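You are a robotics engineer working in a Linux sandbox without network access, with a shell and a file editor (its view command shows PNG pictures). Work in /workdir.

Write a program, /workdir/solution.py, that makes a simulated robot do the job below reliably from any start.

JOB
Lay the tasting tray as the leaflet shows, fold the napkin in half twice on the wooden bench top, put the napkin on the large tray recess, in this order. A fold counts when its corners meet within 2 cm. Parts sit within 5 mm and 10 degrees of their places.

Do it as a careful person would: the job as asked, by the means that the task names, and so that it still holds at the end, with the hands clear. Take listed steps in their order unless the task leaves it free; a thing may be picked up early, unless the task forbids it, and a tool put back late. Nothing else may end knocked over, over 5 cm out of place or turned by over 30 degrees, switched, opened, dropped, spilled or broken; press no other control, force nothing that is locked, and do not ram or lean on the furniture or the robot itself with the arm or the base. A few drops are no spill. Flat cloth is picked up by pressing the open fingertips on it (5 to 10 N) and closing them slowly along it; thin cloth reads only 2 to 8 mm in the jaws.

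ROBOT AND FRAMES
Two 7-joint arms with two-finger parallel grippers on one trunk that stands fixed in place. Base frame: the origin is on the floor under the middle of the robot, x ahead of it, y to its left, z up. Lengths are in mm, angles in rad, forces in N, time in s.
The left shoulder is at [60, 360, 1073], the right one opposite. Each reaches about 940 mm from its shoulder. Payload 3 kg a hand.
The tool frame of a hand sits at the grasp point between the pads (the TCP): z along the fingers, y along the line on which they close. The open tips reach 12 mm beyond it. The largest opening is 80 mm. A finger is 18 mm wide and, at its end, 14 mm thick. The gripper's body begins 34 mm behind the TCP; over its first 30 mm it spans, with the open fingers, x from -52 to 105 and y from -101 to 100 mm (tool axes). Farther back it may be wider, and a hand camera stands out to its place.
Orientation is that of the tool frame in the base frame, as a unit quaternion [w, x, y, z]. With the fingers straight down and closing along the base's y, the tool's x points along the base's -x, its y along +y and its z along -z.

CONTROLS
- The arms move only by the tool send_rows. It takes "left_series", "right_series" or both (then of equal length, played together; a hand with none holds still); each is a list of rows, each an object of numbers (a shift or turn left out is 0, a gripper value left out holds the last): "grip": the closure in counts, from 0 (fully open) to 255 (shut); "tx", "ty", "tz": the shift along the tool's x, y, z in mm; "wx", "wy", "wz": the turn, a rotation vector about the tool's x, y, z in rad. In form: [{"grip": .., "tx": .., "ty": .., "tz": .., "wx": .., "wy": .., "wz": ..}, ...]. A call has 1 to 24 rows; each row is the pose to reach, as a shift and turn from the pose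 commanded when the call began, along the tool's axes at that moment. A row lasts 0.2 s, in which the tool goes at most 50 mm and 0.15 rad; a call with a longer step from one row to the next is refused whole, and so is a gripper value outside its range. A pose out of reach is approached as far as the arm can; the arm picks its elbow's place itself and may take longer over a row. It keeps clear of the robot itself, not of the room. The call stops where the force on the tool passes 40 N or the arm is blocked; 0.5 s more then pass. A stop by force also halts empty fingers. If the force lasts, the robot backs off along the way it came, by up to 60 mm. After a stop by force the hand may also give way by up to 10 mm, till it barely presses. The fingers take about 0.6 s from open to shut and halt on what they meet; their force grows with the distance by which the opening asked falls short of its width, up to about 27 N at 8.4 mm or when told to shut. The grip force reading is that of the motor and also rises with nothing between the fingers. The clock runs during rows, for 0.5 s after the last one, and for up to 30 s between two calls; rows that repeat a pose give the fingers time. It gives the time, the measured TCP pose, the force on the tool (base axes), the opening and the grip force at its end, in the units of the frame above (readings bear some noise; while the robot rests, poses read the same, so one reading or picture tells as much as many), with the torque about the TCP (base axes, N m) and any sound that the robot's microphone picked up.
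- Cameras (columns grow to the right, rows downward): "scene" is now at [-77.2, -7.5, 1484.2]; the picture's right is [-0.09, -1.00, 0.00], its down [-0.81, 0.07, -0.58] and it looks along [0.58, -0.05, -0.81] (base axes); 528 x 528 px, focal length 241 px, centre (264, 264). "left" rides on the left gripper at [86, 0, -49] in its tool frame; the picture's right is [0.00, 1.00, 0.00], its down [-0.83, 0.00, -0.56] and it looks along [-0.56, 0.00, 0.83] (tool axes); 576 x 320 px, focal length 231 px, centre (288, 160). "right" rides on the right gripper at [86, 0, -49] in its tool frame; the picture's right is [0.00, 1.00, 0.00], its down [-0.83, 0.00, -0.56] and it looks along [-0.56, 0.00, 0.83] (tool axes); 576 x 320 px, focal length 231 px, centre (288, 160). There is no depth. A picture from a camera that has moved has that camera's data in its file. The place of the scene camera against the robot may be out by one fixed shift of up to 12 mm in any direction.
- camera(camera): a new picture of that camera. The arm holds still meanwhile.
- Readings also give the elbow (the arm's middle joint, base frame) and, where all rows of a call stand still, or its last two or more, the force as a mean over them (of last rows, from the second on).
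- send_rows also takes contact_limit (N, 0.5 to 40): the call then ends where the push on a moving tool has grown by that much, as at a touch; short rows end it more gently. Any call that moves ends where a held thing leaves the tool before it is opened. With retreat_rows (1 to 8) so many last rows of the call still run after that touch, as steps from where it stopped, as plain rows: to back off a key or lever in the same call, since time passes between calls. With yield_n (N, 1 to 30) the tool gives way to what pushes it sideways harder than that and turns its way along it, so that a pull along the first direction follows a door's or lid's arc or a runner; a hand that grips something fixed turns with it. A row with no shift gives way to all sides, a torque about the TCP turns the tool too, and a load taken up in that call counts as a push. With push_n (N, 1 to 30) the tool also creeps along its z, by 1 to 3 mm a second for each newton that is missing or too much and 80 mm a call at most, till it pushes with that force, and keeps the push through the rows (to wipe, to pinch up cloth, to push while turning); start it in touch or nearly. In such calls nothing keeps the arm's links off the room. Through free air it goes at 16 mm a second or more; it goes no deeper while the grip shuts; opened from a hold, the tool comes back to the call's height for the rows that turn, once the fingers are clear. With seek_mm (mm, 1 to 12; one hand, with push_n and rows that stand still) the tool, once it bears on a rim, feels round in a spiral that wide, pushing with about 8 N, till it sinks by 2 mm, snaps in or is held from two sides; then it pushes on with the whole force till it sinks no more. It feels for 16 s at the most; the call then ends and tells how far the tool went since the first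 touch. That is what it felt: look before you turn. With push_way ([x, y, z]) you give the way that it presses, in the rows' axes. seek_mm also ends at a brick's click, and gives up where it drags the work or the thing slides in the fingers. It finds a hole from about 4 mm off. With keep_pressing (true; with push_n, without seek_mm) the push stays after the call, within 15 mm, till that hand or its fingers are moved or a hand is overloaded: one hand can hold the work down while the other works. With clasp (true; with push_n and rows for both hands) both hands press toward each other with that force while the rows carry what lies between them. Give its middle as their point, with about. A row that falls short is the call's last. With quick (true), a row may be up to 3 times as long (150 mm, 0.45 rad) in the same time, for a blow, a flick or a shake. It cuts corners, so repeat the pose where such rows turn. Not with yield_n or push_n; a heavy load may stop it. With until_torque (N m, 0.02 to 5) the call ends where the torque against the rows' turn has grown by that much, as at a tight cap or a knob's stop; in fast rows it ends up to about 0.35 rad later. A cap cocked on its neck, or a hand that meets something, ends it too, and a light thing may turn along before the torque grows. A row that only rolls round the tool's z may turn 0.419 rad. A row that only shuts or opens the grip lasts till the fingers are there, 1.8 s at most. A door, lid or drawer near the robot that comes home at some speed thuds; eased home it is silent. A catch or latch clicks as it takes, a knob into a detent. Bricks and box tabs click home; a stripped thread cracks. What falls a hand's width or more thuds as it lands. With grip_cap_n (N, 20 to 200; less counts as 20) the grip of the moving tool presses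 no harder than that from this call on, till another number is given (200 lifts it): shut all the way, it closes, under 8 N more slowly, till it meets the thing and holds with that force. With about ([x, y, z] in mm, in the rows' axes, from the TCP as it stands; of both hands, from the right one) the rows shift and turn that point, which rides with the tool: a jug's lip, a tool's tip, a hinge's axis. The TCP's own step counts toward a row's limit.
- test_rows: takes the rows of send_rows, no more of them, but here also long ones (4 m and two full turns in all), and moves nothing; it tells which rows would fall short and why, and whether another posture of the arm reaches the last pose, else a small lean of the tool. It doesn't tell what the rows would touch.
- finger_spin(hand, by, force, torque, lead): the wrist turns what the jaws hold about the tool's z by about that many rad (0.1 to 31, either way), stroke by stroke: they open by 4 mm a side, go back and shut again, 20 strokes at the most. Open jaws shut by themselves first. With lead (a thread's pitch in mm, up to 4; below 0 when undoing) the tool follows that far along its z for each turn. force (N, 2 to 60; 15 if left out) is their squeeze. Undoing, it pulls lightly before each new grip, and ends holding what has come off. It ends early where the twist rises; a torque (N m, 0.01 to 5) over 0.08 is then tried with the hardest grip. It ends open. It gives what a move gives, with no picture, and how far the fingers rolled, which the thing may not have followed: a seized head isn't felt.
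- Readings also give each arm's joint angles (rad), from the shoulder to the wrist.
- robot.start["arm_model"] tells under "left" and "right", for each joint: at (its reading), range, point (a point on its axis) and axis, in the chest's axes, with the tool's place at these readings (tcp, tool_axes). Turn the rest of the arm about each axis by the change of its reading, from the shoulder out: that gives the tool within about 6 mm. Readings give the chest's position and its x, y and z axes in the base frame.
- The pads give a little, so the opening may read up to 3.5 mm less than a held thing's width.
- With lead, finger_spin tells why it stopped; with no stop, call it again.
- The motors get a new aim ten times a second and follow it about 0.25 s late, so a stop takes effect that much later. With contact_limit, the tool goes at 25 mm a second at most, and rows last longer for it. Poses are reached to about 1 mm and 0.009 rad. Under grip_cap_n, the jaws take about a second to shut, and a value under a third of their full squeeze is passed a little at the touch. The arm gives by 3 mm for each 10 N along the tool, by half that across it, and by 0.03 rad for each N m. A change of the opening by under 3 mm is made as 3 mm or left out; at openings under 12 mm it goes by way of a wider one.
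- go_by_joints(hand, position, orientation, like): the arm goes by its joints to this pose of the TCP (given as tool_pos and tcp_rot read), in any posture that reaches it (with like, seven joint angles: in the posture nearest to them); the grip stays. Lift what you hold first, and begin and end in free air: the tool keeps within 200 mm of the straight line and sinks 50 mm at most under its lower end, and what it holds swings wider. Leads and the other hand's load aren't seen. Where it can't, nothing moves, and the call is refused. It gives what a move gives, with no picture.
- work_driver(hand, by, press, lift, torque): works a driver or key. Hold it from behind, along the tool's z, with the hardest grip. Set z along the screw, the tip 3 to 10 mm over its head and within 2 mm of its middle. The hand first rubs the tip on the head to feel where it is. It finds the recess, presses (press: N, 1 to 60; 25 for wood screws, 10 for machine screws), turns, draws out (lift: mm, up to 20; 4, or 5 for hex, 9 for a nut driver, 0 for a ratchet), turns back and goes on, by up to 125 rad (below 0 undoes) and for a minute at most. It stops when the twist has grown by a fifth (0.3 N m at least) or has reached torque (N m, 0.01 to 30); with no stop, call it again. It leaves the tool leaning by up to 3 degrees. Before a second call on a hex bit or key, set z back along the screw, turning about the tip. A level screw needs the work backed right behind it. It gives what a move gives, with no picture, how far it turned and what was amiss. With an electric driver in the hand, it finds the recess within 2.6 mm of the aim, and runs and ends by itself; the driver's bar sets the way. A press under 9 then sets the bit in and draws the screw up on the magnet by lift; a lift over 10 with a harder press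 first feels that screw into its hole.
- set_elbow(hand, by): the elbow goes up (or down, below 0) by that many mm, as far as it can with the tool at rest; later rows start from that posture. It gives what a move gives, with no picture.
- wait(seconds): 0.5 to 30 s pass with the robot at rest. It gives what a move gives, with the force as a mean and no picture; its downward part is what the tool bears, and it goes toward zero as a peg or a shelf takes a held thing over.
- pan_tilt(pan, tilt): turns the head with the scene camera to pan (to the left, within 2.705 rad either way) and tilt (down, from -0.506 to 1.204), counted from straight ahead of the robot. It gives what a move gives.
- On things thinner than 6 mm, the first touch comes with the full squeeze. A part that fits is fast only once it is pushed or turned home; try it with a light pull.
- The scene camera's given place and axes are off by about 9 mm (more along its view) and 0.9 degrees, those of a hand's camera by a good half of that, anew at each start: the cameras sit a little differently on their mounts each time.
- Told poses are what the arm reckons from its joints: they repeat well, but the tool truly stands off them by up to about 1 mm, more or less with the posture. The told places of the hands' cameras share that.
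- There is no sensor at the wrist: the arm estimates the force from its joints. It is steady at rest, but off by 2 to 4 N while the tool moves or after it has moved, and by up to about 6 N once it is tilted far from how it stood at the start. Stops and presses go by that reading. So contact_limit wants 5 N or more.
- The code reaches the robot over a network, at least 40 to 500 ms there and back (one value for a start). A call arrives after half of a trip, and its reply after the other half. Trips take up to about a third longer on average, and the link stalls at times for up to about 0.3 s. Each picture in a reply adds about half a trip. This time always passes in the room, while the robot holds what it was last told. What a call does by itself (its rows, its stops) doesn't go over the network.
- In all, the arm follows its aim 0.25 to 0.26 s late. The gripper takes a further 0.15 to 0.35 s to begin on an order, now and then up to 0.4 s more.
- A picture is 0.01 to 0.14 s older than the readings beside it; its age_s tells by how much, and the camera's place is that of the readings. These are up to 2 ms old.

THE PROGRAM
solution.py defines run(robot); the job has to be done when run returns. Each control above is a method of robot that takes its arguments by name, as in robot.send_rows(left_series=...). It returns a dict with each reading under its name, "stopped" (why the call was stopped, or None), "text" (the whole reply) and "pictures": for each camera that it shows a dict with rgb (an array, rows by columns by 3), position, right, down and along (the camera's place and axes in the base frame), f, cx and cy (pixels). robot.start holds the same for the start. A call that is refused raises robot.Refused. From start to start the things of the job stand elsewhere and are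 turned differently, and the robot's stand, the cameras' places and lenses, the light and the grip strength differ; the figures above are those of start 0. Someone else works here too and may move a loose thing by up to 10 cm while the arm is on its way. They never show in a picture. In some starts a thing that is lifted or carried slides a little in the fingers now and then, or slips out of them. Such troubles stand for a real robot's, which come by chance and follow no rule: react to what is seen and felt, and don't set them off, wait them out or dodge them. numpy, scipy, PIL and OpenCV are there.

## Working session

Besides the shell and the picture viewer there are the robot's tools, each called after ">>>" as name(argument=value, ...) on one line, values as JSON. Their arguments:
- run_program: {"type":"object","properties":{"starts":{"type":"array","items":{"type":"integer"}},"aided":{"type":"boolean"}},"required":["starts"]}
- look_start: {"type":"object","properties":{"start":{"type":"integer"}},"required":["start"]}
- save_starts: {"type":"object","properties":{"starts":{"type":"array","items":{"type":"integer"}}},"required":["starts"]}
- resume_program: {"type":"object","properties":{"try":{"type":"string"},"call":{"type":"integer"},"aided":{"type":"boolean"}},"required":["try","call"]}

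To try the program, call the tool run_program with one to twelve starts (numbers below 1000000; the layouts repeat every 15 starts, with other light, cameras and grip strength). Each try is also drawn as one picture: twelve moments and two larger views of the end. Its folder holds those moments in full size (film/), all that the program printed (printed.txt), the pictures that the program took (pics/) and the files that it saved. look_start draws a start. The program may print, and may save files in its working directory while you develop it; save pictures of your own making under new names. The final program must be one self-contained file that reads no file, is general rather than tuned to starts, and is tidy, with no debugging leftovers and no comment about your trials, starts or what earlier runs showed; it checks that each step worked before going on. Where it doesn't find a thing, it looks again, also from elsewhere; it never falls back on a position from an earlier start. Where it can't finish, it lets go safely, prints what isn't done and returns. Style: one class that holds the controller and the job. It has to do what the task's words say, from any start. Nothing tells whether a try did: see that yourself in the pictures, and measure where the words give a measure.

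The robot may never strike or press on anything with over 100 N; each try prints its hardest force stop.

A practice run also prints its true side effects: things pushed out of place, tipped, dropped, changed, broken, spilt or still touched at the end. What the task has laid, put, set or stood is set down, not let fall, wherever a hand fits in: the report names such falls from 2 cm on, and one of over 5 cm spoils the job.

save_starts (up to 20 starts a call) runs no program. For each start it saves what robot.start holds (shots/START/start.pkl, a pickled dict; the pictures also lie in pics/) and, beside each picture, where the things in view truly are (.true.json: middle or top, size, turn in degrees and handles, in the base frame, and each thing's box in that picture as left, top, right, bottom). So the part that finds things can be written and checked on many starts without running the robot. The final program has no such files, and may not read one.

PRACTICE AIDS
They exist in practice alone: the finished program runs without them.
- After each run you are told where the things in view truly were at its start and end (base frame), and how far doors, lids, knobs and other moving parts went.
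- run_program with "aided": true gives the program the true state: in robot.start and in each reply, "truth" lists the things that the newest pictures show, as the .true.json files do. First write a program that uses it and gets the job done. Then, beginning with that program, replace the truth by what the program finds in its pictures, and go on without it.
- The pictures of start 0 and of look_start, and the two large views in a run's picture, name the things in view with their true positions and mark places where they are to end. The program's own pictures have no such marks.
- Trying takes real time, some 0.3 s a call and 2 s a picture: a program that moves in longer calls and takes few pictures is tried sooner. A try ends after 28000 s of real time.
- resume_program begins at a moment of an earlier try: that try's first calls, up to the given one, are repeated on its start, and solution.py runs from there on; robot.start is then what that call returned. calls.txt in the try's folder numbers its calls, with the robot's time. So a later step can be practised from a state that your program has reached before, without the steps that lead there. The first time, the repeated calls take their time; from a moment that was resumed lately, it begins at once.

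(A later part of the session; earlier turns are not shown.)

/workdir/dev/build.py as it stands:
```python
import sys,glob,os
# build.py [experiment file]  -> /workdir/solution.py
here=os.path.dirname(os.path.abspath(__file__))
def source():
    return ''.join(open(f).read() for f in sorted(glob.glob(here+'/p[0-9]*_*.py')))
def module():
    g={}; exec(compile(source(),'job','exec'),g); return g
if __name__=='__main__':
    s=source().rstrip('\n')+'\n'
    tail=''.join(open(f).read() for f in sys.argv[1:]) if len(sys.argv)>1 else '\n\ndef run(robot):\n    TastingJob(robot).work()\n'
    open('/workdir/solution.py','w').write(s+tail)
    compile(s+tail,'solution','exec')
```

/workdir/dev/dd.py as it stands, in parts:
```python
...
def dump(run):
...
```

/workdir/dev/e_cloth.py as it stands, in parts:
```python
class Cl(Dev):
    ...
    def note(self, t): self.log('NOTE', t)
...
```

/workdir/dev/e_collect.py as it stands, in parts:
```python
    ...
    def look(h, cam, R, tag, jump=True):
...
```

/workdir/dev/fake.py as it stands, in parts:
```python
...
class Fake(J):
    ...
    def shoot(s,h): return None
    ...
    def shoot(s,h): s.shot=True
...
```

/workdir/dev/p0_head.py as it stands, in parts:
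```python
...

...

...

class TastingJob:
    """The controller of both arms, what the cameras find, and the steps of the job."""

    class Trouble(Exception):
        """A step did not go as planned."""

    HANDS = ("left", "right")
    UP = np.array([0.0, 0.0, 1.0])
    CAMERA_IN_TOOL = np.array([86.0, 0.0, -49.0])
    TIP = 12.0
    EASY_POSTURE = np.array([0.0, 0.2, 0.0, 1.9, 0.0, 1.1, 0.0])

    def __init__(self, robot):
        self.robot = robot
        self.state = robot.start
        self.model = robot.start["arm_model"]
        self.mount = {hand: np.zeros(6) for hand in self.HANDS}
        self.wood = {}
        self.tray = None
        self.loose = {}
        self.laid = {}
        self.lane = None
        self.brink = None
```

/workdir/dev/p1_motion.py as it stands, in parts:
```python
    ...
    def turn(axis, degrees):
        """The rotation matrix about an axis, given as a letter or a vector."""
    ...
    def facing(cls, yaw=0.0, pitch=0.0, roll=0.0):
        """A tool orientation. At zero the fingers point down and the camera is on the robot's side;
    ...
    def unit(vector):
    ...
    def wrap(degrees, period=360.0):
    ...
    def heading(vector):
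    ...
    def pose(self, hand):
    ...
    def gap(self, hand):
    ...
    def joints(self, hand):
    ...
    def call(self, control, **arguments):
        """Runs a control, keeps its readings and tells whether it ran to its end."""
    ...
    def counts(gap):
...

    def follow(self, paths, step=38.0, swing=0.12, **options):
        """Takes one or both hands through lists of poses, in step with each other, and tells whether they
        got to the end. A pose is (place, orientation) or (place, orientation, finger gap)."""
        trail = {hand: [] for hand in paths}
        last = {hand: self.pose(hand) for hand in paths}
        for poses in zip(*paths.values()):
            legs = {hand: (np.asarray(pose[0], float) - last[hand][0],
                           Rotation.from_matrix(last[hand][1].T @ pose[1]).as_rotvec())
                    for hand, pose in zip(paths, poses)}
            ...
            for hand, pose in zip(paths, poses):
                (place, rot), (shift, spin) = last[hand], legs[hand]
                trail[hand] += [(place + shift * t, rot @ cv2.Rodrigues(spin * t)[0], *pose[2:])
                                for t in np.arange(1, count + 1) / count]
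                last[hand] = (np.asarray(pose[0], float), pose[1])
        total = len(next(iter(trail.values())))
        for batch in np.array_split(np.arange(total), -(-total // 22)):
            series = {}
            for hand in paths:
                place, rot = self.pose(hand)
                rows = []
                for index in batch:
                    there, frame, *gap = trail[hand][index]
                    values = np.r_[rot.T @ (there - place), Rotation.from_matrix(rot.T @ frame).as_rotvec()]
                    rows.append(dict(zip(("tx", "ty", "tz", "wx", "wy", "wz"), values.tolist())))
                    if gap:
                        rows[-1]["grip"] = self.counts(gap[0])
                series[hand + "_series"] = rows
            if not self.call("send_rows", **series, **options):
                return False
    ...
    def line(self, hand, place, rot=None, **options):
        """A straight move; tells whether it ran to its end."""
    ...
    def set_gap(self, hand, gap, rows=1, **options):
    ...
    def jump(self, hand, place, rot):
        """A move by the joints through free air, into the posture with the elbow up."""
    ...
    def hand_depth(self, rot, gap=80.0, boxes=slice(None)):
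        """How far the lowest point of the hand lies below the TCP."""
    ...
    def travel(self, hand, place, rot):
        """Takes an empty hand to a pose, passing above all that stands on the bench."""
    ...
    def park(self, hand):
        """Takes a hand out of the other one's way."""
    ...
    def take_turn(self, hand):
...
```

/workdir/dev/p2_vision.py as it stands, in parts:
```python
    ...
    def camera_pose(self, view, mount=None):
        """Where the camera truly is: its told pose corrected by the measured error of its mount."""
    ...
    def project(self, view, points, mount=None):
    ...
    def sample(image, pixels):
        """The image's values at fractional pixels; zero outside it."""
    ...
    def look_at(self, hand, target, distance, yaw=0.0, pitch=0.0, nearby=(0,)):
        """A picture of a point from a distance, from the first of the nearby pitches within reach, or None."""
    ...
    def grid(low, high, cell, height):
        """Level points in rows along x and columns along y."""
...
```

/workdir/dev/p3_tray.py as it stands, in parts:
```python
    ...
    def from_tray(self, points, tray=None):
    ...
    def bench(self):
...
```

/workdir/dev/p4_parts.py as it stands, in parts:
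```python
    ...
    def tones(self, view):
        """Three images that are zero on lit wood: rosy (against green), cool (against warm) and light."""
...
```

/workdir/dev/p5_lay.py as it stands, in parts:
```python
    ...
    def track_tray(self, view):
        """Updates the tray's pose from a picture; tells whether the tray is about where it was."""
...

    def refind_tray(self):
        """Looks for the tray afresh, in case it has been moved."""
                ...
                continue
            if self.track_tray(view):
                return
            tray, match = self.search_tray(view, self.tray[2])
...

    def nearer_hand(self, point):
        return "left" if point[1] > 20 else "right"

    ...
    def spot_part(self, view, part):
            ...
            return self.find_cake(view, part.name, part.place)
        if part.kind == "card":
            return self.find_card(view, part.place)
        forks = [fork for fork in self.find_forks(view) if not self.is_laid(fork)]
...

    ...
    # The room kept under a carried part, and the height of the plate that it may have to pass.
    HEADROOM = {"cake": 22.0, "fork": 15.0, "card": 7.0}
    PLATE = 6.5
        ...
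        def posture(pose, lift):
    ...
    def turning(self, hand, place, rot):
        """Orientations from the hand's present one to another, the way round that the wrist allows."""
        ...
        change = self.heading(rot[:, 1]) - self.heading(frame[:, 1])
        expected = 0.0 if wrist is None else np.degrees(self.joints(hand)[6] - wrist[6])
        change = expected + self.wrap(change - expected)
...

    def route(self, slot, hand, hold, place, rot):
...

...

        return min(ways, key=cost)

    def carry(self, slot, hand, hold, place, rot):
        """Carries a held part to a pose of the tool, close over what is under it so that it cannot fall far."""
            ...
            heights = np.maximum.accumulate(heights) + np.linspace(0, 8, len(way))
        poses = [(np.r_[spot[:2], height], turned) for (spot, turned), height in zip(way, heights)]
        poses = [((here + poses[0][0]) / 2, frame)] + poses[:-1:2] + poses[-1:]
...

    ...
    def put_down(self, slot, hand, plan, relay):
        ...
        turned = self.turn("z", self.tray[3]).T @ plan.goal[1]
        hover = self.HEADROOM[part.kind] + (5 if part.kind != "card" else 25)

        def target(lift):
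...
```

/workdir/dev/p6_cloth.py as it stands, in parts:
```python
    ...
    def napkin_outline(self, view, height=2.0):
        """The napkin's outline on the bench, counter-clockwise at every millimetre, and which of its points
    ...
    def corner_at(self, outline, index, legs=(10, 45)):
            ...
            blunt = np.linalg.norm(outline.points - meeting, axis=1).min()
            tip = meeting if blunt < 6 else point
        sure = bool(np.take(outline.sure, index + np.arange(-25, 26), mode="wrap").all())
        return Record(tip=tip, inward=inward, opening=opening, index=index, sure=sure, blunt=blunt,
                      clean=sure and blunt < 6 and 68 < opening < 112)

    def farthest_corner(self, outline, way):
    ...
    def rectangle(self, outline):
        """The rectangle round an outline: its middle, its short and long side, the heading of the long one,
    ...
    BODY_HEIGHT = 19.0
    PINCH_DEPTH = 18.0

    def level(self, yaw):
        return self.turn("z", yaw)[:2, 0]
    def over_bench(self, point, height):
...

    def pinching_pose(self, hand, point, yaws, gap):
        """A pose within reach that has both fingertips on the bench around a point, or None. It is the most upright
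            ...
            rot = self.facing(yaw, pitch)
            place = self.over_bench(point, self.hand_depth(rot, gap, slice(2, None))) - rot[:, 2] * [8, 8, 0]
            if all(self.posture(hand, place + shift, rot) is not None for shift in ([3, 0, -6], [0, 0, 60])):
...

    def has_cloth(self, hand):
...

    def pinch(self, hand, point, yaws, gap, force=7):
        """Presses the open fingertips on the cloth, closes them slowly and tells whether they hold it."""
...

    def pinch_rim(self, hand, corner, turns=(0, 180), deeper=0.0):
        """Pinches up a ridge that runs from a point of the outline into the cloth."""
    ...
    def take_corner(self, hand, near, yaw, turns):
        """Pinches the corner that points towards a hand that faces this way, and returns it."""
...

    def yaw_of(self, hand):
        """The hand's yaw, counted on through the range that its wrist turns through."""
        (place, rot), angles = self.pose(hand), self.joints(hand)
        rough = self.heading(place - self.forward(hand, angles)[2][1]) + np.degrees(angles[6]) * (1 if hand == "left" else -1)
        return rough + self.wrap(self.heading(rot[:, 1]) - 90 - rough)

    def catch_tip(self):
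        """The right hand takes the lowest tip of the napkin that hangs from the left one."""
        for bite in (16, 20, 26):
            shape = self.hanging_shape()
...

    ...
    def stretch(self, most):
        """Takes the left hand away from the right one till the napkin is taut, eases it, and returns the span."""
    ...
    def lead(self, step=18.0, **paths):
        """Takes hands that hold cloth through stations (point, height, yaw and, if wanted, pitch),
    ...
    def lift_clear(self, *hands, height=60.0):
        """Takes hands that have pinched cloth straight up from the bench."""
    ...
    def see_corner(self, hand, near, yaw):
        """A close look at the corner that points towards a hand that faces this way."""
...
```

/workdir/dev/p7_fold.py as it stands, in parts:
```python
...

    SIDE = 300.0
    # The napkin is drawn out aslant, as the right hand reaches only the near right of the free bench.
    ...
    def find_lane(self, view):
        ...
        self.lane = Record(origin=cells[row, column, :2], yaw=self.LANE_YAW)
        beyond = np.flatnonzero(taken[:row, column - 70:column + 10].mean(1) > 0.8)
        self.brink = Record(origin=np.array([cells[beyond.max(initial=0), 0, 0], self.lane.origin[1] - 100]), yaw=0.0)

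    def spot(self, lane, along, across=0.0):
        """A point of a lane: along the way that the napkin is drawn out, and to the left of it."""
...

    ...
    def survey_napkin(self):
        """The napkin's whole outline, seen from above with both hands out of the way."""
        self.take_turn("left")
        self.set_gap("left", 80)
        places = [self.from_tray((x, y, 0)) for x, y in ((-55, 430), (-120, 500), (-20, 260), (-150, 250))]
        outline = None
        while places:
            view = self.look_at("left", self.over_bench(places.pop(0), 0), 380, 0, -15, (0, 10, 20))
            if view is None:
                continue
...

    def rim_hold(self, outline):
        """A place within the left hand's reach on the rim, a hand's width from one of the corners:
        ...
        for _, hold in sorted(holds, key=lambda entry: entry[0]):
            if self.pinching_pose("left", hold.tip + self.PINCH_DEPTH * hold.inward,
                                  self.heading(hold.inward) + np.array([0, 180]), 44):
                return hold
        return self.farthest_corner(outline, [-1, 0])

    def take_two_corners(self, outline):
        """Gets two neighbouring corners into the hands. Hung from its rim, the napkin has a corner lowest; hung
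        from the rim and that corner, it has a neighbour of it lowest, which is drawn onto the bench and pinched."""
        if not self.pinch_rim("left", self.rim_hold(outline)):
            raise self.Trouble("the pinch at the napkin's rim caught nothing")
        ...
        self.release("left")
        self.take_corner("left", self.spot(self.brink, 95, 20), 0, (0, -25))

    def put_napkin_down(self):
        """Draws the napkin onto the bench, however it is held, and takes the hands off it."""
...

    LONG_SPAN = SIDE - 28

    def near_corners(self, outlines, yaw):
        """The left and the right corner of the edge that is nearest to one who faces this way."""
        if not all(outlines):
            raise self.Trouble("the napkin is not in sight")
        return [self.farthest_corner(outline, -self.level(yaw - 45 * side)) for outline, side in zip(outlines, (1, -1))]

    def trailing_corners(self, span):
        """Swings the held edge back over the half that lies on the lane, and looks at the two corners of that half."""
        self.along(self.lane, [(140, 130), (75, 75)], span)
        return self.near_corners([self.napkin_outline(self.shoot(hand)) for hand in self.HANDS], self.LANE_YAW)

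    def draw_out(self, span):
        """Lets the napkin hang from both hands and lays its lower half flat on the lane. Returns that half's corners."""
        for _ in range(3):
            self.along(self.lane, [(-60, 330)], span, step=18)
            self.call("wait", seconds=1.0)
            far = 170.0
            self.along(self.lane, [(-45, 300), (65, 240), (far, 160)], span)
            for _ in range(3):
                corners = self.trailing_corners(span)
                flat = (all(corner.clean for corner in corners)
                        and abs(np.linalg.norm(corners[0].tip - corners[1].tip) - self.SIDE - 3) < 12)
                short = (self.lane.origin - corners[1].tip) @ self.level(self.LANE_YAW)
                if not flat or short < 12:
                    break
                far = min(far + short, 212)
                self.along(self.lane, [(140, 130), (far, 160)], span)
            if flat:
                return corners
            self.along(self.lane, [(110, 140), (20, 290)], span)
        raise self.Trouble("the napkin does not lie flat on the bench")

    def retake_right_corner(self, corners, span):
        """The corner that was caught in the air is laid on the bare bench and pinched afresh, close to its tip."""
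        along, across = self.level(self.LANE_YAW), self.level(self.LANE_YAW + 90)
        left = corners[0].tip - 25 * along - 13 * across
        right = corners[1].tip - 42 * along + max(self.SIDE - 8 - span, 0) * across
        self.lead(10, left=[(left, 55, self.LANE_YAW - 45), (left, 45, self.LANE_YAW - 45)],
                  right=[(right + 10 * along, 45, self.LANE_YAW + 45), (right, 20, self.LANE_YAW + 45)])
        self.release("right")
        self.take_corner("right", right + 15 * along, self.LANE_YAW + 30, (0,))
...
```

View /tmp/a.png

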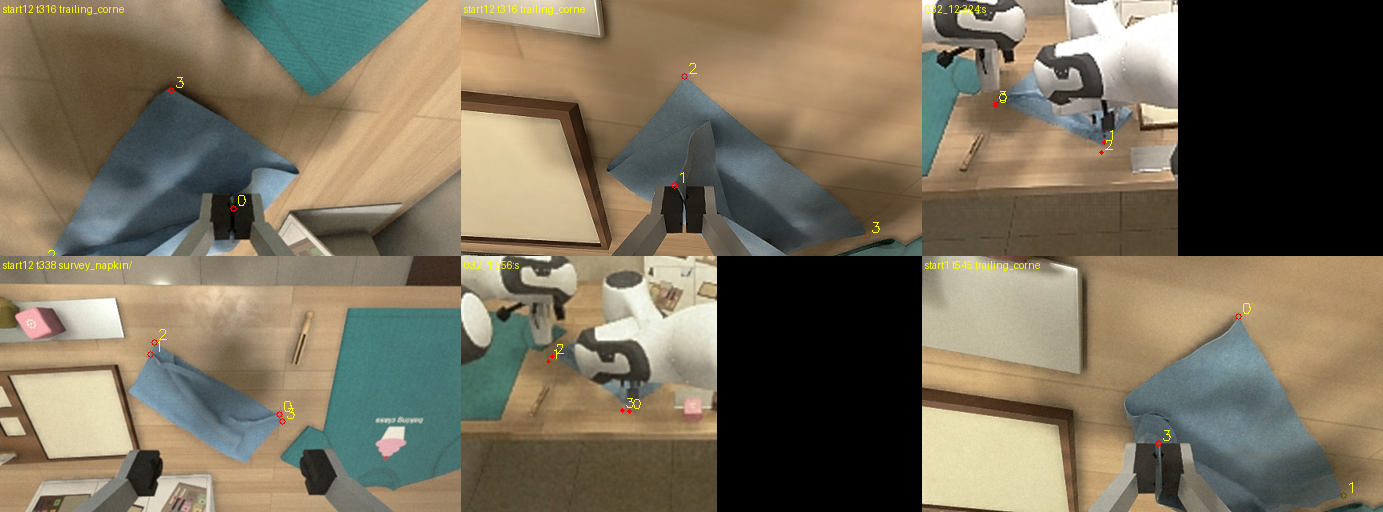

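```bash
cd /workdir/dev
python3 - <<'E'
from dd import *
j,V=dump('036_start14'); print([(v.index,int(v.clock),v.hand[0]) for v in V])
E
python3 rv.py 036_start14 3 0.8 0 1 3 4 5 6 7 8 9
```

```text
[(0, 461, 'l'), (1, 472, 'l'), (2, 475, 'l'), (3, 480, 'l'), (4, 483, 'r'), (5, 489, 'l'), (6, 492, 'r'), (7, 500, 'l'), (8, 508, 'l')]Traceback (most recent call last):
  File "/workdir/dev/rv.py", line 8, in <module>
    v=V[int(i)]; im=np.clip(zoom(v,s=s)*(200/np.percentile(v.rgb[...,0],85)),0,255).astype(np.uint8)
      ~^^^^^^^^
IndexError: list index out of range
```

View /tmp/a.png

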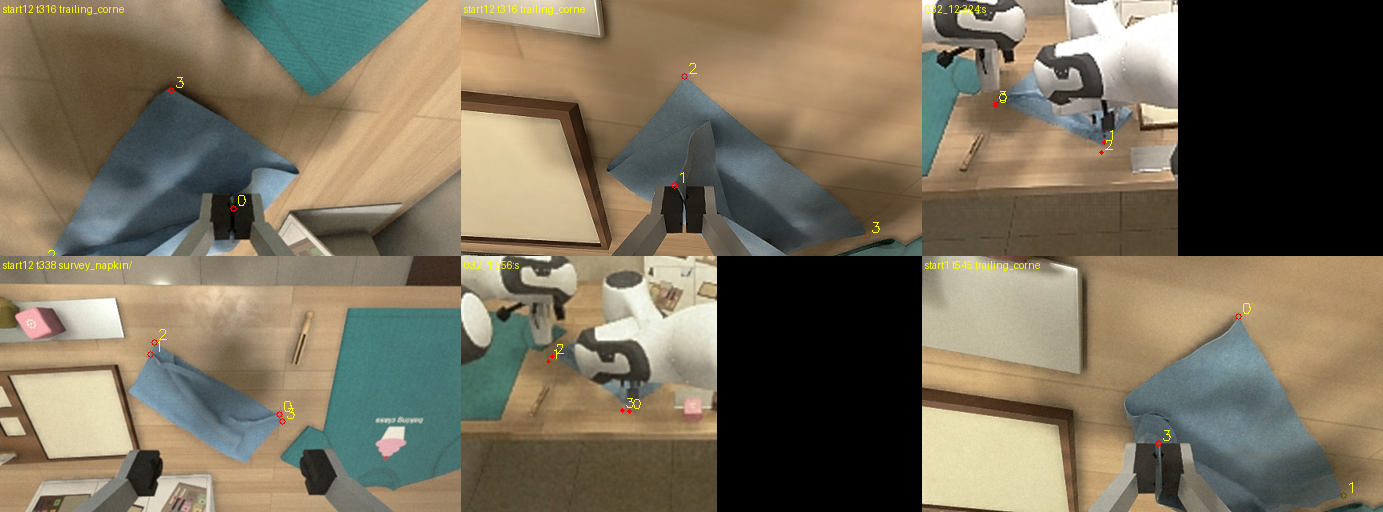

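```bash
cd /workdir/dev; python3 rv.py 036_start14 3 0.75 0 1 2 3 4 5 6 7 8
```

```text
(no output)
```

View /tmp/a.png

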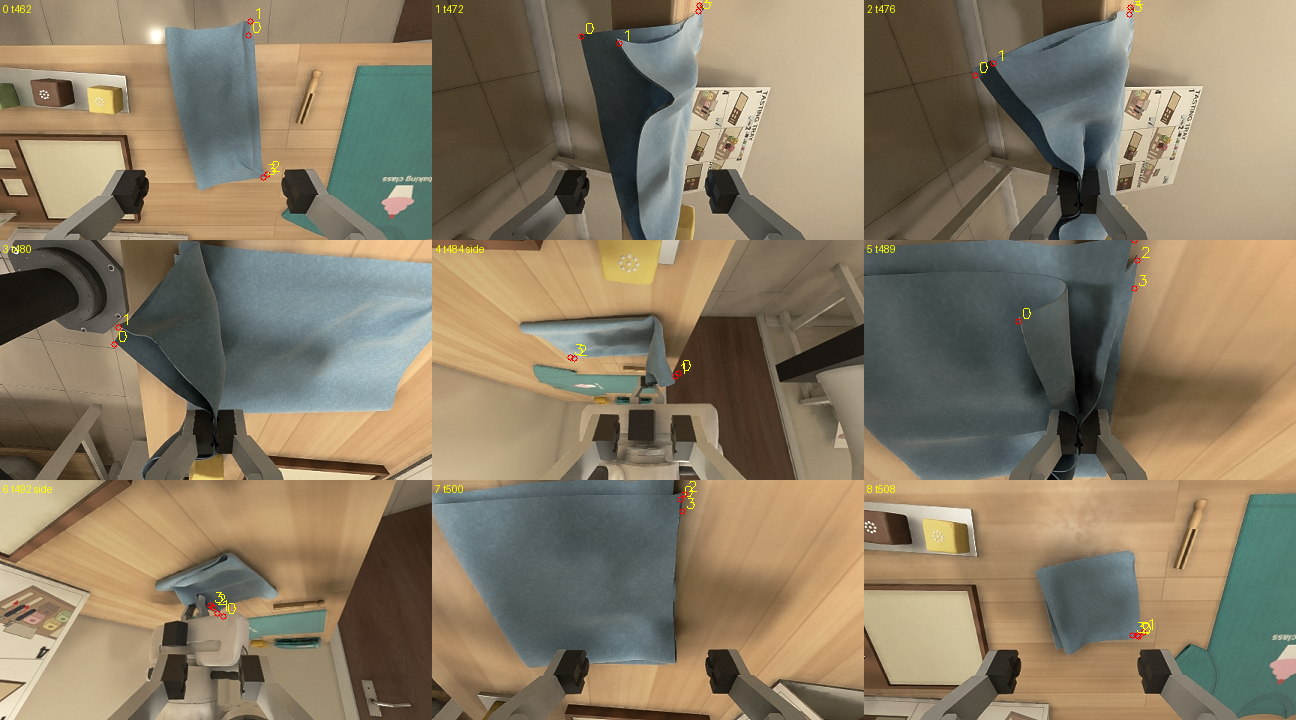

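```bash
cd /workdir/dev; grep -n -A22 "def learn_wood" p4_parts.py | head -70; cat fake.py
```

```text
14:    def learn_wood(self, view):
15-        """Takes the bench's wood as the reference that cancels this camera's colour cast."""
16-        tints = self.chroma(self.bench_samples(view))
17-        tints = tints[tints[:, 0] - tints[:, 1] > 0.25]
18-        tint = np.median(tints, 0)
19-        for _ in range(5):
20-            tint = tints[np.linalg.norm(tints - tint, axis=1) < 0.08].mean(0)
21-        self.wood[view.hand] = tint
22-
23-    def tones(self, view):
24-        """Three images that are zero on lit wood: rosy (against green), cool (against warm) and light."""
25-        if not hasattr(view, "tones"):
26-            tint = self.chroma(view.smooth) - self.wood[view.hand]
27-            rosy, cool = tint @ [0.85, 0.5], tint @ [-0.5, 0.85]
28-            light = np.log(view.smooth[..., 1] + 4.0)
29-            woody = (np.abs(rosy) < 0.035) & (np.abs(cool) < 0.08)
30-            light -= np.percentile(light[woody] if woody.sum() > 2000 else light, 60)
31-            view.tones = np.stack([rosy, cool, light], -1).astype(np.float32)
32-        return view.tones
33-
34-    def likeness(self, view, name):
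35-        """An image that is one where the colour is that of the named thing, and zero where it is not."""
36-        rosy, cool, light = np.moveaxis(self.tones(view), -1, 0)
# a kinematic stand-in for the robot, to check reach and code paths of the napkin moves offline
import sys
from dd import *
from scipy.spatial.transform import Rotation as Ro
class Fake(J):
    def __init__(s, run):
        j,V=dump(run); J.__init__(s,N(start=dict(start),Refused=KeyError)); s.mount,s.tray,s.wood=j.mount,j.tray,j.wood
        s.state=dict(start); s.V=V; s.bad=0
    def put(s,h,p,R,tag=''):
        q=s.posture(h,p,R,s.joints(h)) if tag!='jump' else None
        if q is None: q=s.posture(h,p,R)
        if q is None: s.bad+=1; print('  UNREACH',h,p.round(),'yaw %.0f'%(s.heading(R[:,1])-90),'lean %.0f'%np.degrees(np.arccos(-R[2,2]))); q=s.joints(h)
        x,y,z,w=Ro.from_matrix(R).as_quat(); s.state[h+'_tool_pos']=p; s.state[h+'_tcp_rot']=[w,x,y,z]; s.state[h+'_joint angles']=q
    def apart(s):
        # least distance between hand boxes (sampled), and between wrist/forearm axes
        P=[]
        (pl,Rl),(pr,Rr)=s.pose('left'),s.pose('right')
        pts=np.concatenate([np.stack(np.meshgrid(*[np.linspace(a,b,6) for a,b in zip(*bx)]),-1).reshape(-1,3) for bx in s.hand_boxes(3)])
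        d=min(s.clearance(pl,Rl,3,pr+pts@Rr.T),s.clearance(pr,Rr,3,pl+pts@Rl.T))
        for h in s.HANDS:
            t,R,pt,ax=s.forward(h,s.joints(h)); c=[pt[3],pt[5],t-R[:,2]*225,t-R[:,2]*120]
            P.append(np.concatenate([np.linspace(a,b,8) for a,b in zip(c,c[1:])]))
        return d,np.linalg.norm(P[0][:,None]-P[1],axis=-1).min()
    def call(s,control,**a):
        s.state['stopped']=None
        if control=='go_by_joints':
            w,x,y,z=a['orientation']; s.put(a['hand'],np.array(a['position']),Ro.from_quat([x,y,z,w]).as_matrix(),'jump')
        if control=='send_rows':
            B={h:s.pose(h) for h in s.HANDS if h+'_series' in a}; n=len(a[next(iter(B))+'_series']); worst=[1e9,1e9]; lean={h:0 for h in B}
            for i in range(n):
                for h,(p,R) in B.items():
                    r=a[h+'_series'][i]; g=lambda *k:np.array([r.get(x,0.) for x in k])
                    if i%3==2 or i==n-1: s.put(h,p+R@g('tx','ty','tz'),R@Ro.from_rotvec(g('wx','wy','wz')).as_matrix()); lean[h]=max(lean[h],np.degrees(np.arccos(min(1,-s.pose(h)[1][2,2]))))
                    if 'grip' in r: s.state[h+'_finger_gap']=max(2,80*(1-r['grip']/255)); s.state[h+'_grasp_force']=20*(r['grip']>250)
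                if i%3==2 or i==n-1: worst=np.minimum(worst,s.apart())
            if worst[0]<-5 or worst[1]<185: print('   near',np.round(worst),{h:(round(lean[h]),s.pose(h)[0].round().tolist()) for h in B})
        return True
    def C(s,tip,yaw): return N(tip=np.array(tip,float),inward=s.level(yaw),sure=True,clean=True,opening=90,blunt=0,index=0)
    def shoot(s,h): return None
    def see_corner(s,h,near,yaw):
        s.set_gap(h,80); s.look_at(h,s.over_bench(near,0),230,yaw,-15,(0,10,20,30,40)); return s.C(near-(25 if s.stage!='f2' else 35)*s.level(yaw),yaw)
    def hanging_shape(s):
        top=s.pose('left')[0]
        for yaw in (112,52,82):
            s.shot=False; s.look_at("right", s.over_bench(top, 220), 280, yaw, 70, (0, -8)); 
            if not s.shot: print('  NO VIEW',yaw)
        return np.array([top+[x*h/90+s.off[0],y*h/90+s.off[1],h-s.length] for h in range(0,120,3) for x in(-30,0,30) for y in(-30,0,30)])
    def shoot(s,h): s.shot=True
    def stretch(s,most):
        (l,R),r=s.pose('left'),s.pose('right')[0]; s.line('left',r+s.unit(l-r)*(most-45),R); return s.span()
    def rim_hold(s,o): return s.C(o.points.mean(0)+[-50,0],s.ry)
    def napkin_outline(s,*a): return True
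    def near_corners(s,o,yaw):
        if yaw<-60: return [s.C(s.from_tray((x,190,0))[:2],0) for x in (80,-72)]
        return [s.C(s.spot(s.lane,s.t,a),0) for a in (152,-152)]
    def rectangle(s,o): return N(middle=o.points.mean(0),yaw=s.sq,long=160)
if __name__=='__main__':
  for run in sys.argv[1:]:
    f=Fake(run); v=[v for v in f.V if 'survey' in v.tag] or [v for v in f.V if v.hand=='left']
    J.find_lane(f,v[0]); TL=f.from_tray((0,212.5,0))[1]; print(run,'lane',f.lane.origin,f.brink.origin,'TL %.0f'%TL); f.stage=''
    o=N(points=np.array([f.lane.origin+[140,-40]]))
    for f.length,f.ry,f.off,f.t in ((260,0,(60,60),-30),(400,-170,(-60,-60),30)):
        print('fold1',f.length); f.take_turn('left'); f.first_fold(o)
    f.t=0; print('fold2'); f.take_turn('left'); f.stage='f2'; f.second_fold(o)
    f.sq=10; c=np.array([f.brink.origin[0]+178,TL+145]); print('carry'); f.carry_napkin(N(points=c+np.array([f.level(a)*78 for a in range(0,360,5)])))
```

```bash
cd /workdir/dev; cp p6_cloth.py old4_p6.txt; cp p7_fold.py old4_p7.txt; python3 - <<'E'
import re
def sub(path, old, new, count=1):
    s=open(path).read(); assert old in s, (path, old[:60]); open(path,'w').write(s.replace(old,new,count))
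def between(path, first, last, new):
    s=open(path).read(); a=s.index(first); b=s.index(last,a) if last else len(s); open(path,'w').write(s[:a]+new+s[b:])

# ---- p1: elbow
sub('p1_motion.py','''    def follow(self, paths, step=38.0''','''    def raise_elbow(self, hand):
        """Along straight moves the elbow drifts to the side, where it may meet the trunk."""
        angles = self.joints(hand)
        if abs(angles[2] * np.sin(angles[1])) > 0.25:
            self.call("set_elbow", hand=hand, by=150)

    def follow(self, paths, step=38.0''')
sub('p1_motion.py','''            for hand in paths:
                place, rot = self.pose(hand)
                rows = []''','''            for hand in paths:
                if not options:
                    self.raise_elbow(hand)
                place, rot = self.pose(hand)
                rows = []''')

# ---- p5: wrist sense, headroom, reach of routes, tray moved
sub('p5_lay.py','''expected = 0.0 if wrist is None else np.degrees(self.joints(hand)[6] - wrist[6])''',
 '''expected = 0.0 if wrist is None else np.degrees(wrist[6] - self.joints(hand)[6]) * self.WRIST_SENSE[hand]''')
sub('p0_head.py','''    TIP = 12.0
''','''    TIP = 12.0
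    WRIST_SENSE = {"left": 1, "right": -1}
''')
sub('p5_lay.py','"card": 7.0}','"card": 22.0}')
sub('p5_lay.py','''(5 if part.kind != "card" else 25)''','''(5 if part.kind != "card" else 10)''')
between('p5_lay.py','''        if part.kind == "card":
            # A card that has slid''','        poses = [(np.r_[spot[:2], height]','')
sub('p5_lay.py','''        return min(ways, key=cost)
''','''        ways.sort(key=cost)
        return next((way for way in ways[:25] if all(self.posture(hand, *pose) is not None for pose in way[::4])), ways[0])
''')
between('p5_lay.py','    def refind_tray(self):','            if view is None:','''    def refind_tray(self, hand="right"):
        """Looks for the tray afresh, in case it has been moved."""
        spot, yaw = ((-40, -20, 0), 0) if hand == "right" else ((-30, 150, 0), -30)
        for distance, pitch in ((330, -12), (300, 0)) if hand == "right" else ((290, 12), (340, 20)):
            view = self.look_at(hand, self.from_tray(spot), distance, yaw, pitch, (0, 10, 20))
''')
sub('p5_lay.py','''            self.track_tray(view)
            if part.kind == "fork":''','''            if not self.track_tray(view) and not relay and self.tray_has_moved():
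                self.carry(slot, hand, plan.hold, *target(hover))
                view = self.shoot(hand)
                self.track_tray(view)
            if part.kind == "fork":''')
sub('p5_lay.py','''    def nearer_hand(self, point):''','''    def tray_has_moved(self):
        """Has the left hand look for the tray while the right one is busy."""
        before = self.tray
        self.refind_tray("left")
        self.park("left")
        return np.abs(self.tray - before).max() > 3

    def nearer_hand(self, point):''')

# ---- p6
sub('p6_cloth.py','''(1 if hand == "left" else -1)''','''self.WRIST_SENSE[hand]''')
sub('p6_cloth.py','clean=sure and blunt < 6 and 68 < opening < 112','clean=sure and blunt < 8 and 64 < opening < 116')
sub('p6_cloth.py','if blunt < 6 else point','if blunt < 8 else point')
between('p6_cloth.py','    def pinch(self, hand','    def yaw_of(','''    def touch_down(self, poses):
        """Lowers hands to poses that have their fingertips on the bench, till they feel it."""
        if not self.follow({hand: [(place + 18 * self.UP, rot)] for hand, (place, rot) in poses.items()}, step=12):
            raise self.Trouble("a hand was stopped on its way to the napkin")
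        self.follow({hand: [(place - 6 * self.UP, rot)] for hand, (place, rot) in poses.items()}, step=1.6, contact_limit=6)

    def bear_on(self, gap, **aims):
        """Sets open fingertips on the cloth. A hand's aim is a point and the yaws that it may take."""
        poses = {hand: self.pinching_pose(hand, *aim, gap) for hand, aim in aims.items()}
        if None in poses.values():
            raise self.Trouble("the napkin is out of reach")
        for hand, (place, rot) in poses.items():
            self.set_gap(hand, gap)
            if not self.travel(hand, place + 50 * self.UP, rot):
                raise self.Trouble("a hand was stopped on its way to the napkin")
        self.touch_down(poses)

    def rise(self, *hands):
        self.follow({hand: [(self.pose(hand)[0] + 50 * self.UP, self.pose(hand)[1])] for hand in hands}, step=12)

    def pinch(self, gap=PINCH_GAP, **aims):
        """Presses open fingertips on the cloth, closes them slowly and tells whether they all hold it."""
        self.bear_on(gap, **aims)
        rows = [{}] * 2 + [{"grip": self.counts(g)} for g in np.linspace(gap, 0, int(gap / 6) + 1)]
        self.call("send_rows", **{hand + "_series": rows for hand in aims}, push_n=7)
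        missed = [hand for hand in aims if not self.has_cloth(hand)]
        if missed:
            self.release(*missed)
        return not missed

    def unpinch(self, gap=PINCH_GAP, **shifts):
        """Opens the fingers slowly while they press on the bench, which smooths out the ridge that they held.
        Meanwhile each hand moves by its shift."""
        poses = {hand: self.pose(hand) for hand in shifts}
        self.touch_down({hand: (self.over_bench(place, self.hand_depth(rot, 2.0, slice(2, None))), rot)
                         for hand, (place, rot) in poses.items()})
        series = {}
        for hand, shift in shifts.items():
            local = self.pose(hand)[1].T @ np.r_[shift, 0]
            series[hand + "_series"] = [{}] * 3 + [
                dict(zip(("tx", "ty", "tz"), (local * share).tolist()), grip=self.counts(8 + share * (gap - 8)))
                for share in np.minimum(np.arange(10) / 7, 1)]
        self.call("send_rows", **series, push_n=6)
        self.rise(*shifts)

    def shove(self, hand, point, yaw, goal, turn):
        """Slides the napkin as a whole under two fingertips, so that a point of it gets to a goal, and turns it."""
        self.bear_on(80, **{hand: (point, (yaw,))})
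        (place, rot), middle = self.pose(hand), np.r_[point, 0]
        path = [(middle + share * np.r_[goal - point, 0] + spin @ (place - middle), spin @ rot)
                for share in np.linspace(0, 1, 2 + int(abs(turn) / 30))[1:] for spin in [self.turn("z", share * turn)]]
        done = self.follow({hand: path}, step=8, swing=0.05, push_n=5)
        self.rise(hand)
        if not done:
            raise self.Trouble("the hand that slid the napkin was stopped")

    def aim_at(self, corner, turns, deeper=0.0):
        """The aim for a pinch whose ridge runs from a point of the outline into the cloth."""
        return corner.tip + (self.PINCH_DEPTH + deeper) * corner.inward, self.heading(corner.inward) + np.array(turns)

    def release(self, *hands, gap=30.0):
        self.call("send_rows", **{hand + "_series": [{"grip": self.counts(max(g, self.gap(hand)))}
                                                     for g in np.linspace(10, gap, 4)] for hand in hands})
        self.rise(*hands)

''')
sub('p6_cloth.py','''    PINCH_DEPTH = 18.0
''','''    PINCH_DEPTH = 18.0
    PINCH_GAP = 44.0
''')
sub('p6_cloth.py','for bite in (16, 20, 26):','for bite in (12, 18, 25):')
between('p6_cloth.py','    def see_corner(',None,'''    def see_corner(self, hand, near, yaw, distance, pitch):
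        """A close look at the corner that points towards a hand that faces this way."""
        self.set_gap(hand, 80)
        for _ in range(2):
            view = self.look_at(hand, self.over_bench(near, 0), distance, yaw, pitch, (0, 10, 20, 30, 40))
            outline = view and self.napkin_outline(view)
            if not outline:
                break
            corner = self.farthest_corner(outline, -self.level(yaw))
            if corner.sure:
                return corner
            near = corner.tip
        raise self.Trouble("the napkin's corner is not where it was laid")

    def take_corners(self, sight, **expected):
        """Pinches for each hand the corner that is expected at a place, pointing towards a hand with a yaw.
        sight is the distance and pitch from which they look. Tells whether all the corners were clean."""
        corners = {}
        for deeper in (0, 3, 8):
            hands = [hand for hand in expected if not self.has_cloth(hand)]
            for hand in hands:
                near, yaw = expected[hand]
                corners[hand] = self.see_corner(hand, corners[hand].tip if hand in corners else near, yaw, *sight)
            if self.pinch(**{hand: self.aim_at(corners[hand], (0, -25 * self.WRIST_SENSE[hand]), deeper) for hand in hands}):
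                return deeper < 5 and all(corner.clean for corner in corners.values())
        raise self.Trouble("the pinch at a corner caught nothing")

''')

# ---- p7
between('p7_fold.py','''        beyond = np.flatnonzero(taken[:row''','    def spot(self','''
    def find_brink(self):
        """Measures the bench's front edge, and chooses the place on it in front of the free bench."""
        middle = self.from_tray((-170, 400, 0))[:2]
        for _ in range(3):
            view = self.look_at("left", self.over_bench(middle, 0), 320, 0, -28, (0, 10))
            points = [] if view is None else self.brink_points(view, middle)
            if len(points) >= 3:
                slope = np.median([(a[0] - b[0]) / (a[1] - b[1]) for a, b in itertools.combinations(points, 2)])
                y = self.from_tray((0, self.TRAY_HALF[1], 0))[1] + 180
                self.brink = Record(origin=np.array([np.median([x + slope * (y - there) for x, there in points]), y]),
                                    yaw=-np.degrees(np.arctan(slope)))
                return
            middle = middle - [60, 0]
        raise self.Trouble("the bench's front edge is not in sight")

    def brink_points(self, view, middle):
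        """Points of the bench's front edge: where the wood ends, on strips that run towards the robot."""
        cells = self.grid(middle + [-200, -140], middle + [100, 140], 1.0, self.bench)
        pixels = self.project(view, cells)
        bands = np.median(self.sample(self.tones(view), pixels).reshape(len(cells), -1, 40, 3), 2)
        seen = self.sample(view.clear, pixels).reshape(len(cells), -1, 40).min(2) > 0.99
        wood = (np.abs(bands[..., 0]) < 0.07) & (np.abs(bands[..., 1]) < 0.13) & seen
        steps = np.linalg.norm(ndimage.gaussian_filter1d(bands * [3, 3, 1], 1.5, axis=0, order=1), axis=-1)
        rows = np.flatnonzero(ndimage.binary_opening(wood.mean(1) > 0.5, iterations=8))
        if len(rows) == 0 or rows[0] < 12:
            return []
        best = rows[0] - 12 + np.argmax(steps[rows[0] - 12:rows[0] + 13], 0)
        return [cells[row, 40 * band + 20, :2] for band, row in enumerate(best)
                if seen[row - 6, band] and wood[row + 6, band] and not wood[row - 6, band]]

''')
sub('p7_fold.py','''        self.set_gap("left", 80)
        places =''','''        self.set_gap("left", 80)
        if self.brink is None:
            self.find_brink()
        places =''')
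between('p7_fold.py','''            if self.pinching_pose("left", hold.tip''','''                return hold''','''            if self.pinching_pose("left", *self.aim_at(hold, (0, 180)), self.PINCH_GAP):
''')
sub('p7_fold.py','''self.pinch_rim("left", self.rim_hold(outline))''','''self.pinch(left=self.aim_at(self.rim_hold(outline), (0, 180)))''')
sub('p7_fold.py','''self.take_corner("left", self.spot(self.brink, 95, 20), 0, (0, -25))''','''self.take_corners((230, -15), left=(self.spot(self.brink, 95, 20), 0))''')
between('p7_fold.py','    LONG_SPAN = SIDE - 28',None,'''    def near_corners(self, outlines, yaw):
        """The left and the right corner of the edge that is nearest to one who faces this way."""
        if not all(outlines):
            raise self.Trouble("the napkin is not in sight")
        return [self.farthest_corner(outline, -self.level(yaw - 45 * side)) for outline, side in zip(outlines, (1, -1))]

    def trailing_corners(self, span):
        """Swings the held edge back over the half that lies on the lane, and looks at the two corners of that half."""
        for stations in ([(140, 130), (75, 90)], [(35, 85)]):
            self.along(self.lane, stations, span)
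            corners = self.near_corners([self.napkin_outline(self.shoot(hand)) for hand in self.HANDS], self.LANE_YAW)
            if all(corner.sure for corner in corners):
                break
        return corners

    def draw_out(self):
        """Lets the napkin hang from both hands and lays its lower half on the lane.
        Returns that half's corners and the span at which the held edge is just taut."""
        self.lift_clear(*self.HANDS)
        self.along(self.lane, [(20, 240), (-60, 330)], 222, step=18)
        span = self.stretch(self.SIDE)
        self.along(self.lane, [(-60, 330)], span)
        self.call("wait", seconds=1.0)
        far = 175.0
        self.along(self.lane, [(-45, 300), (65, 240), (far, 160)], span)
        corners = self.trailing_corners(span)
        short = (self.lane.origin - corners[1].tip) @ self.level(self.LANE_YAW)
        if short > 12:
            self.along(self.lane, [(140, 130), (min(far + short, 212), 160)], span)
            corners = self.trailing_corners(span)
        return corners, span

    def lay_corners(self, tips, span):
        """Lays the two held corners down flat with their tips at these points. The pinches have gathered the edge
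        between them, so the hands move apart as they open."""
        yaws = self.heading(tips[0] - tips[1]) - 90 + np.array([-45, 45])
        ends = [tip + self.PINCH_DEPTH * self.level(yaw) for tip, yaw in zip(tips, yaws)]
        spread = self.unit(ends[0] - ends[1]) * max(np.linalg.norm(ends[0] - ends[1]) - span, 0) / 2
        back = 15 * self.level(yaws.mean())
        self.lead(8, **{hand: [(start + back, 55, yaw), (start, 32, yaw)]
                        for hand, start, yaw in zip(self.HANDS, (ends[0] - spread, ends[1] + spread), yaws)})
        self.unpinch(left=spread, right=-spread)

    def turn_over(self, corners, span):
        """Lays the held edge down short of the two lower corners and takes those instead.
        Tells whether they were clean."""
        edge = max((corner.tip - self.lane.origin) @ self.level(self.LANE_YAW) for corner in corners)
        edge = float(np.clip(edge, -20, 45))
        self.along(self.lane, [(140, 130), (edge + 165, 115), (edge + 130, 85)], span)
        self.lay_corners([self.spot(self.lane, edge + 75, side * (span / 2 + 18)) for side in (1, -1)], span)
        return self.take_corners((175, -5), left=(corners[0].tip, self.LANE_YAW - 45),
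                                 right=(corners[1].tip, self.LANE_YAW + 45))

    def first_fold(self, outline):
        """Opens the napkin, lays one half on the lane and the corners of the other half on its corners. The corners
        that come out of the heap are held askew, so the napkin is turned end over end till it is held by clean ones."""
        self.take_two_corners(outline)
        held_cleanly = False
        for _ in range(5):
            corners, span = self.draw_out()
            width = np.linalg.norm(corners[0].tip - corners[1].tip)
            if held_cleanly and all(corner.clean for corner in corners) and abs(width - self.SIDE) < 14:
                return self.lay_corners([corner.tip for corner in corners], span)
            if width < 190 or span < 200:
                break
            held_cleanly = self.turn_over(corners, span)
        raise self.Trouble("the napkin does not lie flat on the bench")

    OVERHANG = 30.0

    def strip_at_brink(self):
        """The strip as it hangs over the bench's front edge: a lane from the edge along its middle, and its length on it."""
        view = self.look_at("left", self.over_bench(self.spot(self.brink, 130), 0), 330, 0, -15)
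        outline = view and self.napkin_outline(view)
        if not outline:
            raise self.Trouble("the napkin is not in sight")
        inside = outline.points[(outline.points - self.brink.origin) @ self.level(self.brink.yaw) > 8]
        shape = self.rectangle(Record(points=inside, area=outline.area))
        yaw = self.wrap(shape.yaw, 180)
        reach = (shape.middle - self.brink.origin) @ self.level(self.brink.yaw) / np.cos(np.radians(yaw - self.brink.yaw))
        strip = Record(origin=shape.middle - reach * self.level(yaw), yaw=yaw)
        return strip, self.far_end(outline, strip)

    def far_end(self, outline, strip):
        """How far along its lane the middle of a strip ends."""
        along, across = ((outline.points[outline.sure] - strip.origin) @ self.turn("z", strip.yaw)[:2, :2]).T
        ends = along[(np.abs(across - 15) < 35) & (along > 200)]
        if len(ends) < 15:
            raise self.Trouble("the napkin's far end is not in sight")
        return float(np.median(ends))

    def slide_to_brink(self, outline):
        """Slides the strip till one end hangs a little over the bench's front edge."""
        shape = self.rectangle(outline)
        middle, yaw = shape.middle, self.wrap(shape.yaw - 20, 180) + 20
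        for _ in range(3):
            self.shove("left", middle - 50 * self.level(yaw), yaw - 90,
                       self.spot(self.brink, self.SIDE / 2 - self.OVERHANG - 50), self.brink.yaw - yaw)
            strip, length = self.strip_at_brink()
            if abs(self.SIDE - length - self.OVERHANG) < 6 and abs(strip.yaw - self.brink.yaw) < 5:
                return strip, length
            middle, yaw = self.spot(strip, length - self.SIDE / 2), strip.yaw
        raise self.Trouble("the napkin could not be slid to the bench's edge")

    def second_fold(self, outline):
        """Takes the overhanging end of the strip by its faces, so that both layers are held, and lays it on the other end."""
        strip, length = self.slide_to_brink(outline)

        def station(along, height, roll):
            return self.over_bench(self.spot(strip, along), height), self.facing(strip.yaw - 90, 0, roll)

        self.set_gap("left", 70)
        if not (self.jump("left", *station(-110, 120, 60)) and self.line("left", *station(-75, 0, 75))
                and self.line("left", *station(-19, 0, 75), step=4, contact_limit=8)):
            raise self.Trouble("the left hand was stopped on its way to the bench's edge")
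        self.set_gap("left", 0, rows=5)
        done = self.has_cloth("left") and self.follow({"left": [station(*values) for values in (
            (-5, 35, 55), (25, 65, 30), (75, 85, 0), (175, 70, -15), (length - 55, 50, -12))]}, step=10)
        if not (done and self.has_cloth("left")):
            raise self.Trouble("the napkin's end did not stay in the fingers")
        outline = self.napkin_outline(self.shoot("left"))
        if not outline:
            raise self.Trouble("the napkin is not in sight")
        end = self.far_end(outline, strip) - (self.SIDE - length) + 15
        self.line("left", *station(end, 22, 0), step=6)
        self.set_gap("left", 70, rows=4)
        self.rise("left")

    # ------------------------------------------------------------------ putting the napkin on the tray

    def square_at(self, point, hand, yaw, height):
        """The folded napkin's rectangle, seen from close by."""
        view = self.look_at(hand, self.over_bench(point, height), 250, yaw, -10, (0, 10, 20, 30))
        outline = view and self.napkin_outline(view, height)
        if not outline:
            raise self.Trouble("the napkin is not in sight")
        self.track_tray(view)
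        return outline

    def carry_napkin(self, outline):
        """Turns the folded napkin so that its last crease faces the tray, and draws it by that crease into the recess."""
        square = self.rectangle(outline)
        start = self.spot(self.brink, 130, -20)
        self.shove("left", square.middle, -45, start, 90 - self.wrap(square.yaw, 90))
        outline = self.square_at(start, "left", 0, 4)
        square = self.rectangle(outline)
        yaw = self.wrap(square.yaw, 90) - 90
        local = (outline.points - square.middle) @ self.turn("z", yaw)[:2, :2]
        crease = local[np.abs(local[:, 1]) < 12, 0].max()
        self.take_turn("right")
        if not any(self.pinch(36, right=(square.middle + (crease - depth) * self.level(yaw), yaw - np.arange(0, 41, 10)))
                   for depth in (9, 14)):
            raise self.Trouble("the pinch at the folded napkin caught nothing")
        self.lift_clear("right", height=42)
        self.lead(8, right=[(self.from_tray((x, y, 0)), height, self.tray[3] + turn) for x, y, height, turn in (
            (15, 175, 42, -70), (3, 80, 40, -90), (0, 36, 36, -90))])
        self.unpinch(36, self.TRAY_BASE, right=np.zeros(2))

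    def centre_napkin(self):
        """Slides the napkin to the middle of the recess and squares it up there."""
        for _ in range(4):
            outline = self.square_at(self.seat_of_napkin(), "right", 0, self.TRAY_BASE + 4)
            square, goal = self.rectangle(outline), self.seat_of_napkin()
            askew = self.wrap(square.yaw - self.tray[3], 90)
            if not self.is_folded(outline, self.SIDE / 2):
                raise self.Trouble("the napkin has come unfolded")
            if np.linalg.norm(goal - square.middle) < 3 and abs(askew) < 5:
                return
            near = -30 * self.level(self.tray[3])
            self.shove("right", square.middle + self.turn("z", askew)[:2, :2] @ near, self.tray[3] + askew / 2, goal + near, -askew,
                       self.TRAY_BASE)
        raise self.Trouble("the napkin is not in the middle of the recess")

    def seat_of_napkin(self):
        return self.from_tray((*self.HOLLOWS["napkin"][:2], 0))[:2]

    def is_folded(self, outline, long):
        shape = self.rectangle(outline)
        return -14 < shape.long - long < 22 and -14 < shape.short - self.SIDE / 2 < 18 and shape.fill > 0.85

    def do_napkin(self):
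        folds = 0
        for _ in range(self.ROUNDS):
            try:
                outline = self.survey_napkin()
                if folds == 2 and self.is_folded(outline, self.SIDE / 2):
                    self.carry_napkin(outline)
                    self.centre_napkin()
                    return
                if folds == 1 and self.is_folded(outline, self.SIDE):
                    self.second_fold(outline)
                    folds = 2
                else:
                    folds = 0
                    self.first_fold(outline)
                    folds = 1
            except self.Trouble as trouble:
                self.note(trouble)
                self.put_napkin_down()
        raise self.Trouble("the napkin could not be folded")

    ROUNDS = 5
''')
sub('p7_fold.py','SIDE = 300.0','SIDE = 304.0')
# floors: the recess lies above the bench
sub('p6_cloth.py','''    def bear_on(self, gap, **aims):
        """Sets open fingertips on the cloth. A hand's aim is a point and the yaws that it may take."""
        poses = {hand: self.pinching_pose(hand, *aim, gap) for hand, aim in aims.items()}
''','''    def bear_on(self, gap, floor=0.0, **aims):
        """Sets open fingertips on the cloth. A hand's aim is a point and the yaws that it may take."""
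        poses = {hand: self.pinching_pose(hand, *aim, gap, floor) for hand, aim in aims.items()}
''')
sub('p6_cloth.py','def pinching_pose(self, hand, point, yaws, gap):','def pinching_pose(self, hand, point, yaws, gap, floor=0.0):')
sub('p6_cloth.py','place = self.over_bench(point, self.hand_depth(rot, gap, slice(2, None))) -','place = self.over_bench(point, floor + self.hand_depth(rot, gap, slice(2, None))) -')
sub('p6_cloth.py','def unpinch(self, gap=PINCH_GAP, **shifts):','def unpinch(self, gap=PINCH_GAP, floor=0.0, **shifts):')
sub('p6_cloth.py','(self.over_bench(place, self.hand_depth(rot, 2.0, slice(2, None))), rot)','(self.over_bench(place, floor + self.hand_depth(rot, 2.0, slice(2, None))), rot)')
sub('p6_cloth.py','def shove(self, hand, point, yaw, goal, turn):','def shove(self, hand, point, yaw, goal, turn, floor=0.0):')
sub('p6_cloth.py','self.bear_on(80, **','self.bear_on(80, floor, **')
E
cat > t_brink.py <<'E'
from dd import *
for run in ('036_start14','032_start0','032_start1','032_start4','032_start5','032_start7','032_start11','032_start12','032_start14'):
    j,V=dump(run); out=[]
    for v in V:
        p,A=j.camera_pose(v)
        if v.hand=='left' and 540<p[0]<640 and p[2]>950 and A[2,2]<-0.85 and abs(j.heading(v.tool[1][:,1])-90)<10:
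            P=np.array(j.brink_points(v,np.array([630.,p[1]])))
            out.append((int(p[0]),P[:,0].astype(int).tolist() if len(P) else []))
    print(run,out[:3])
E
python3 t_brink.py
```

```text
036_start14 [(577, [626])]
032_start0 [(635, []), (627, [550, 550, 550, 550, 550, 550, 550]), (573, [550, 551, 551, 551, 550, 550, 550])]
032_start1 [(583, [550, 550, 549, 549, 549, 549, 549]), (609, [572]), (583, [549, 550, 549, 549, 549, 549, 548])]
032_start4 [(611, [551, 551, 551, 551]), (597, [551, 550, 550, 550, 550, 550, 550]), (572, [550, 550, 550, 550, 550, 550, 550])]
032_start5 [(633, []), (619, [552, 552, 552, 552, 551, 551]), (564, [552, 552, 551, 551, 550, 551, 550])]
032_start7 [(621, [551, 551, 551, 551, 551]), (613, [551, 551, 551, 551, 551, 551, 551]), (569, [551, 550, 550, 550, 550, 550])]
032_start11 [(636, []), (570, [551, 551, 551, 551, 550, 550, 550]), (637, [])]
032_start12 [(619, [551, 551, 551, 551, 551, 551, 551]), (604, [551, 550, 550, 550, 550, 550, 550]), (565, [550, 550, 550, 550, 550, 550])]
032_start14 [(579, [551, 551, 551, 551, 551, 551, 551]), (578, [551, 551, 551, 551, 551, 551, 551]), (579, [551, 551, 551, 551, 551, 551, 551])]
```

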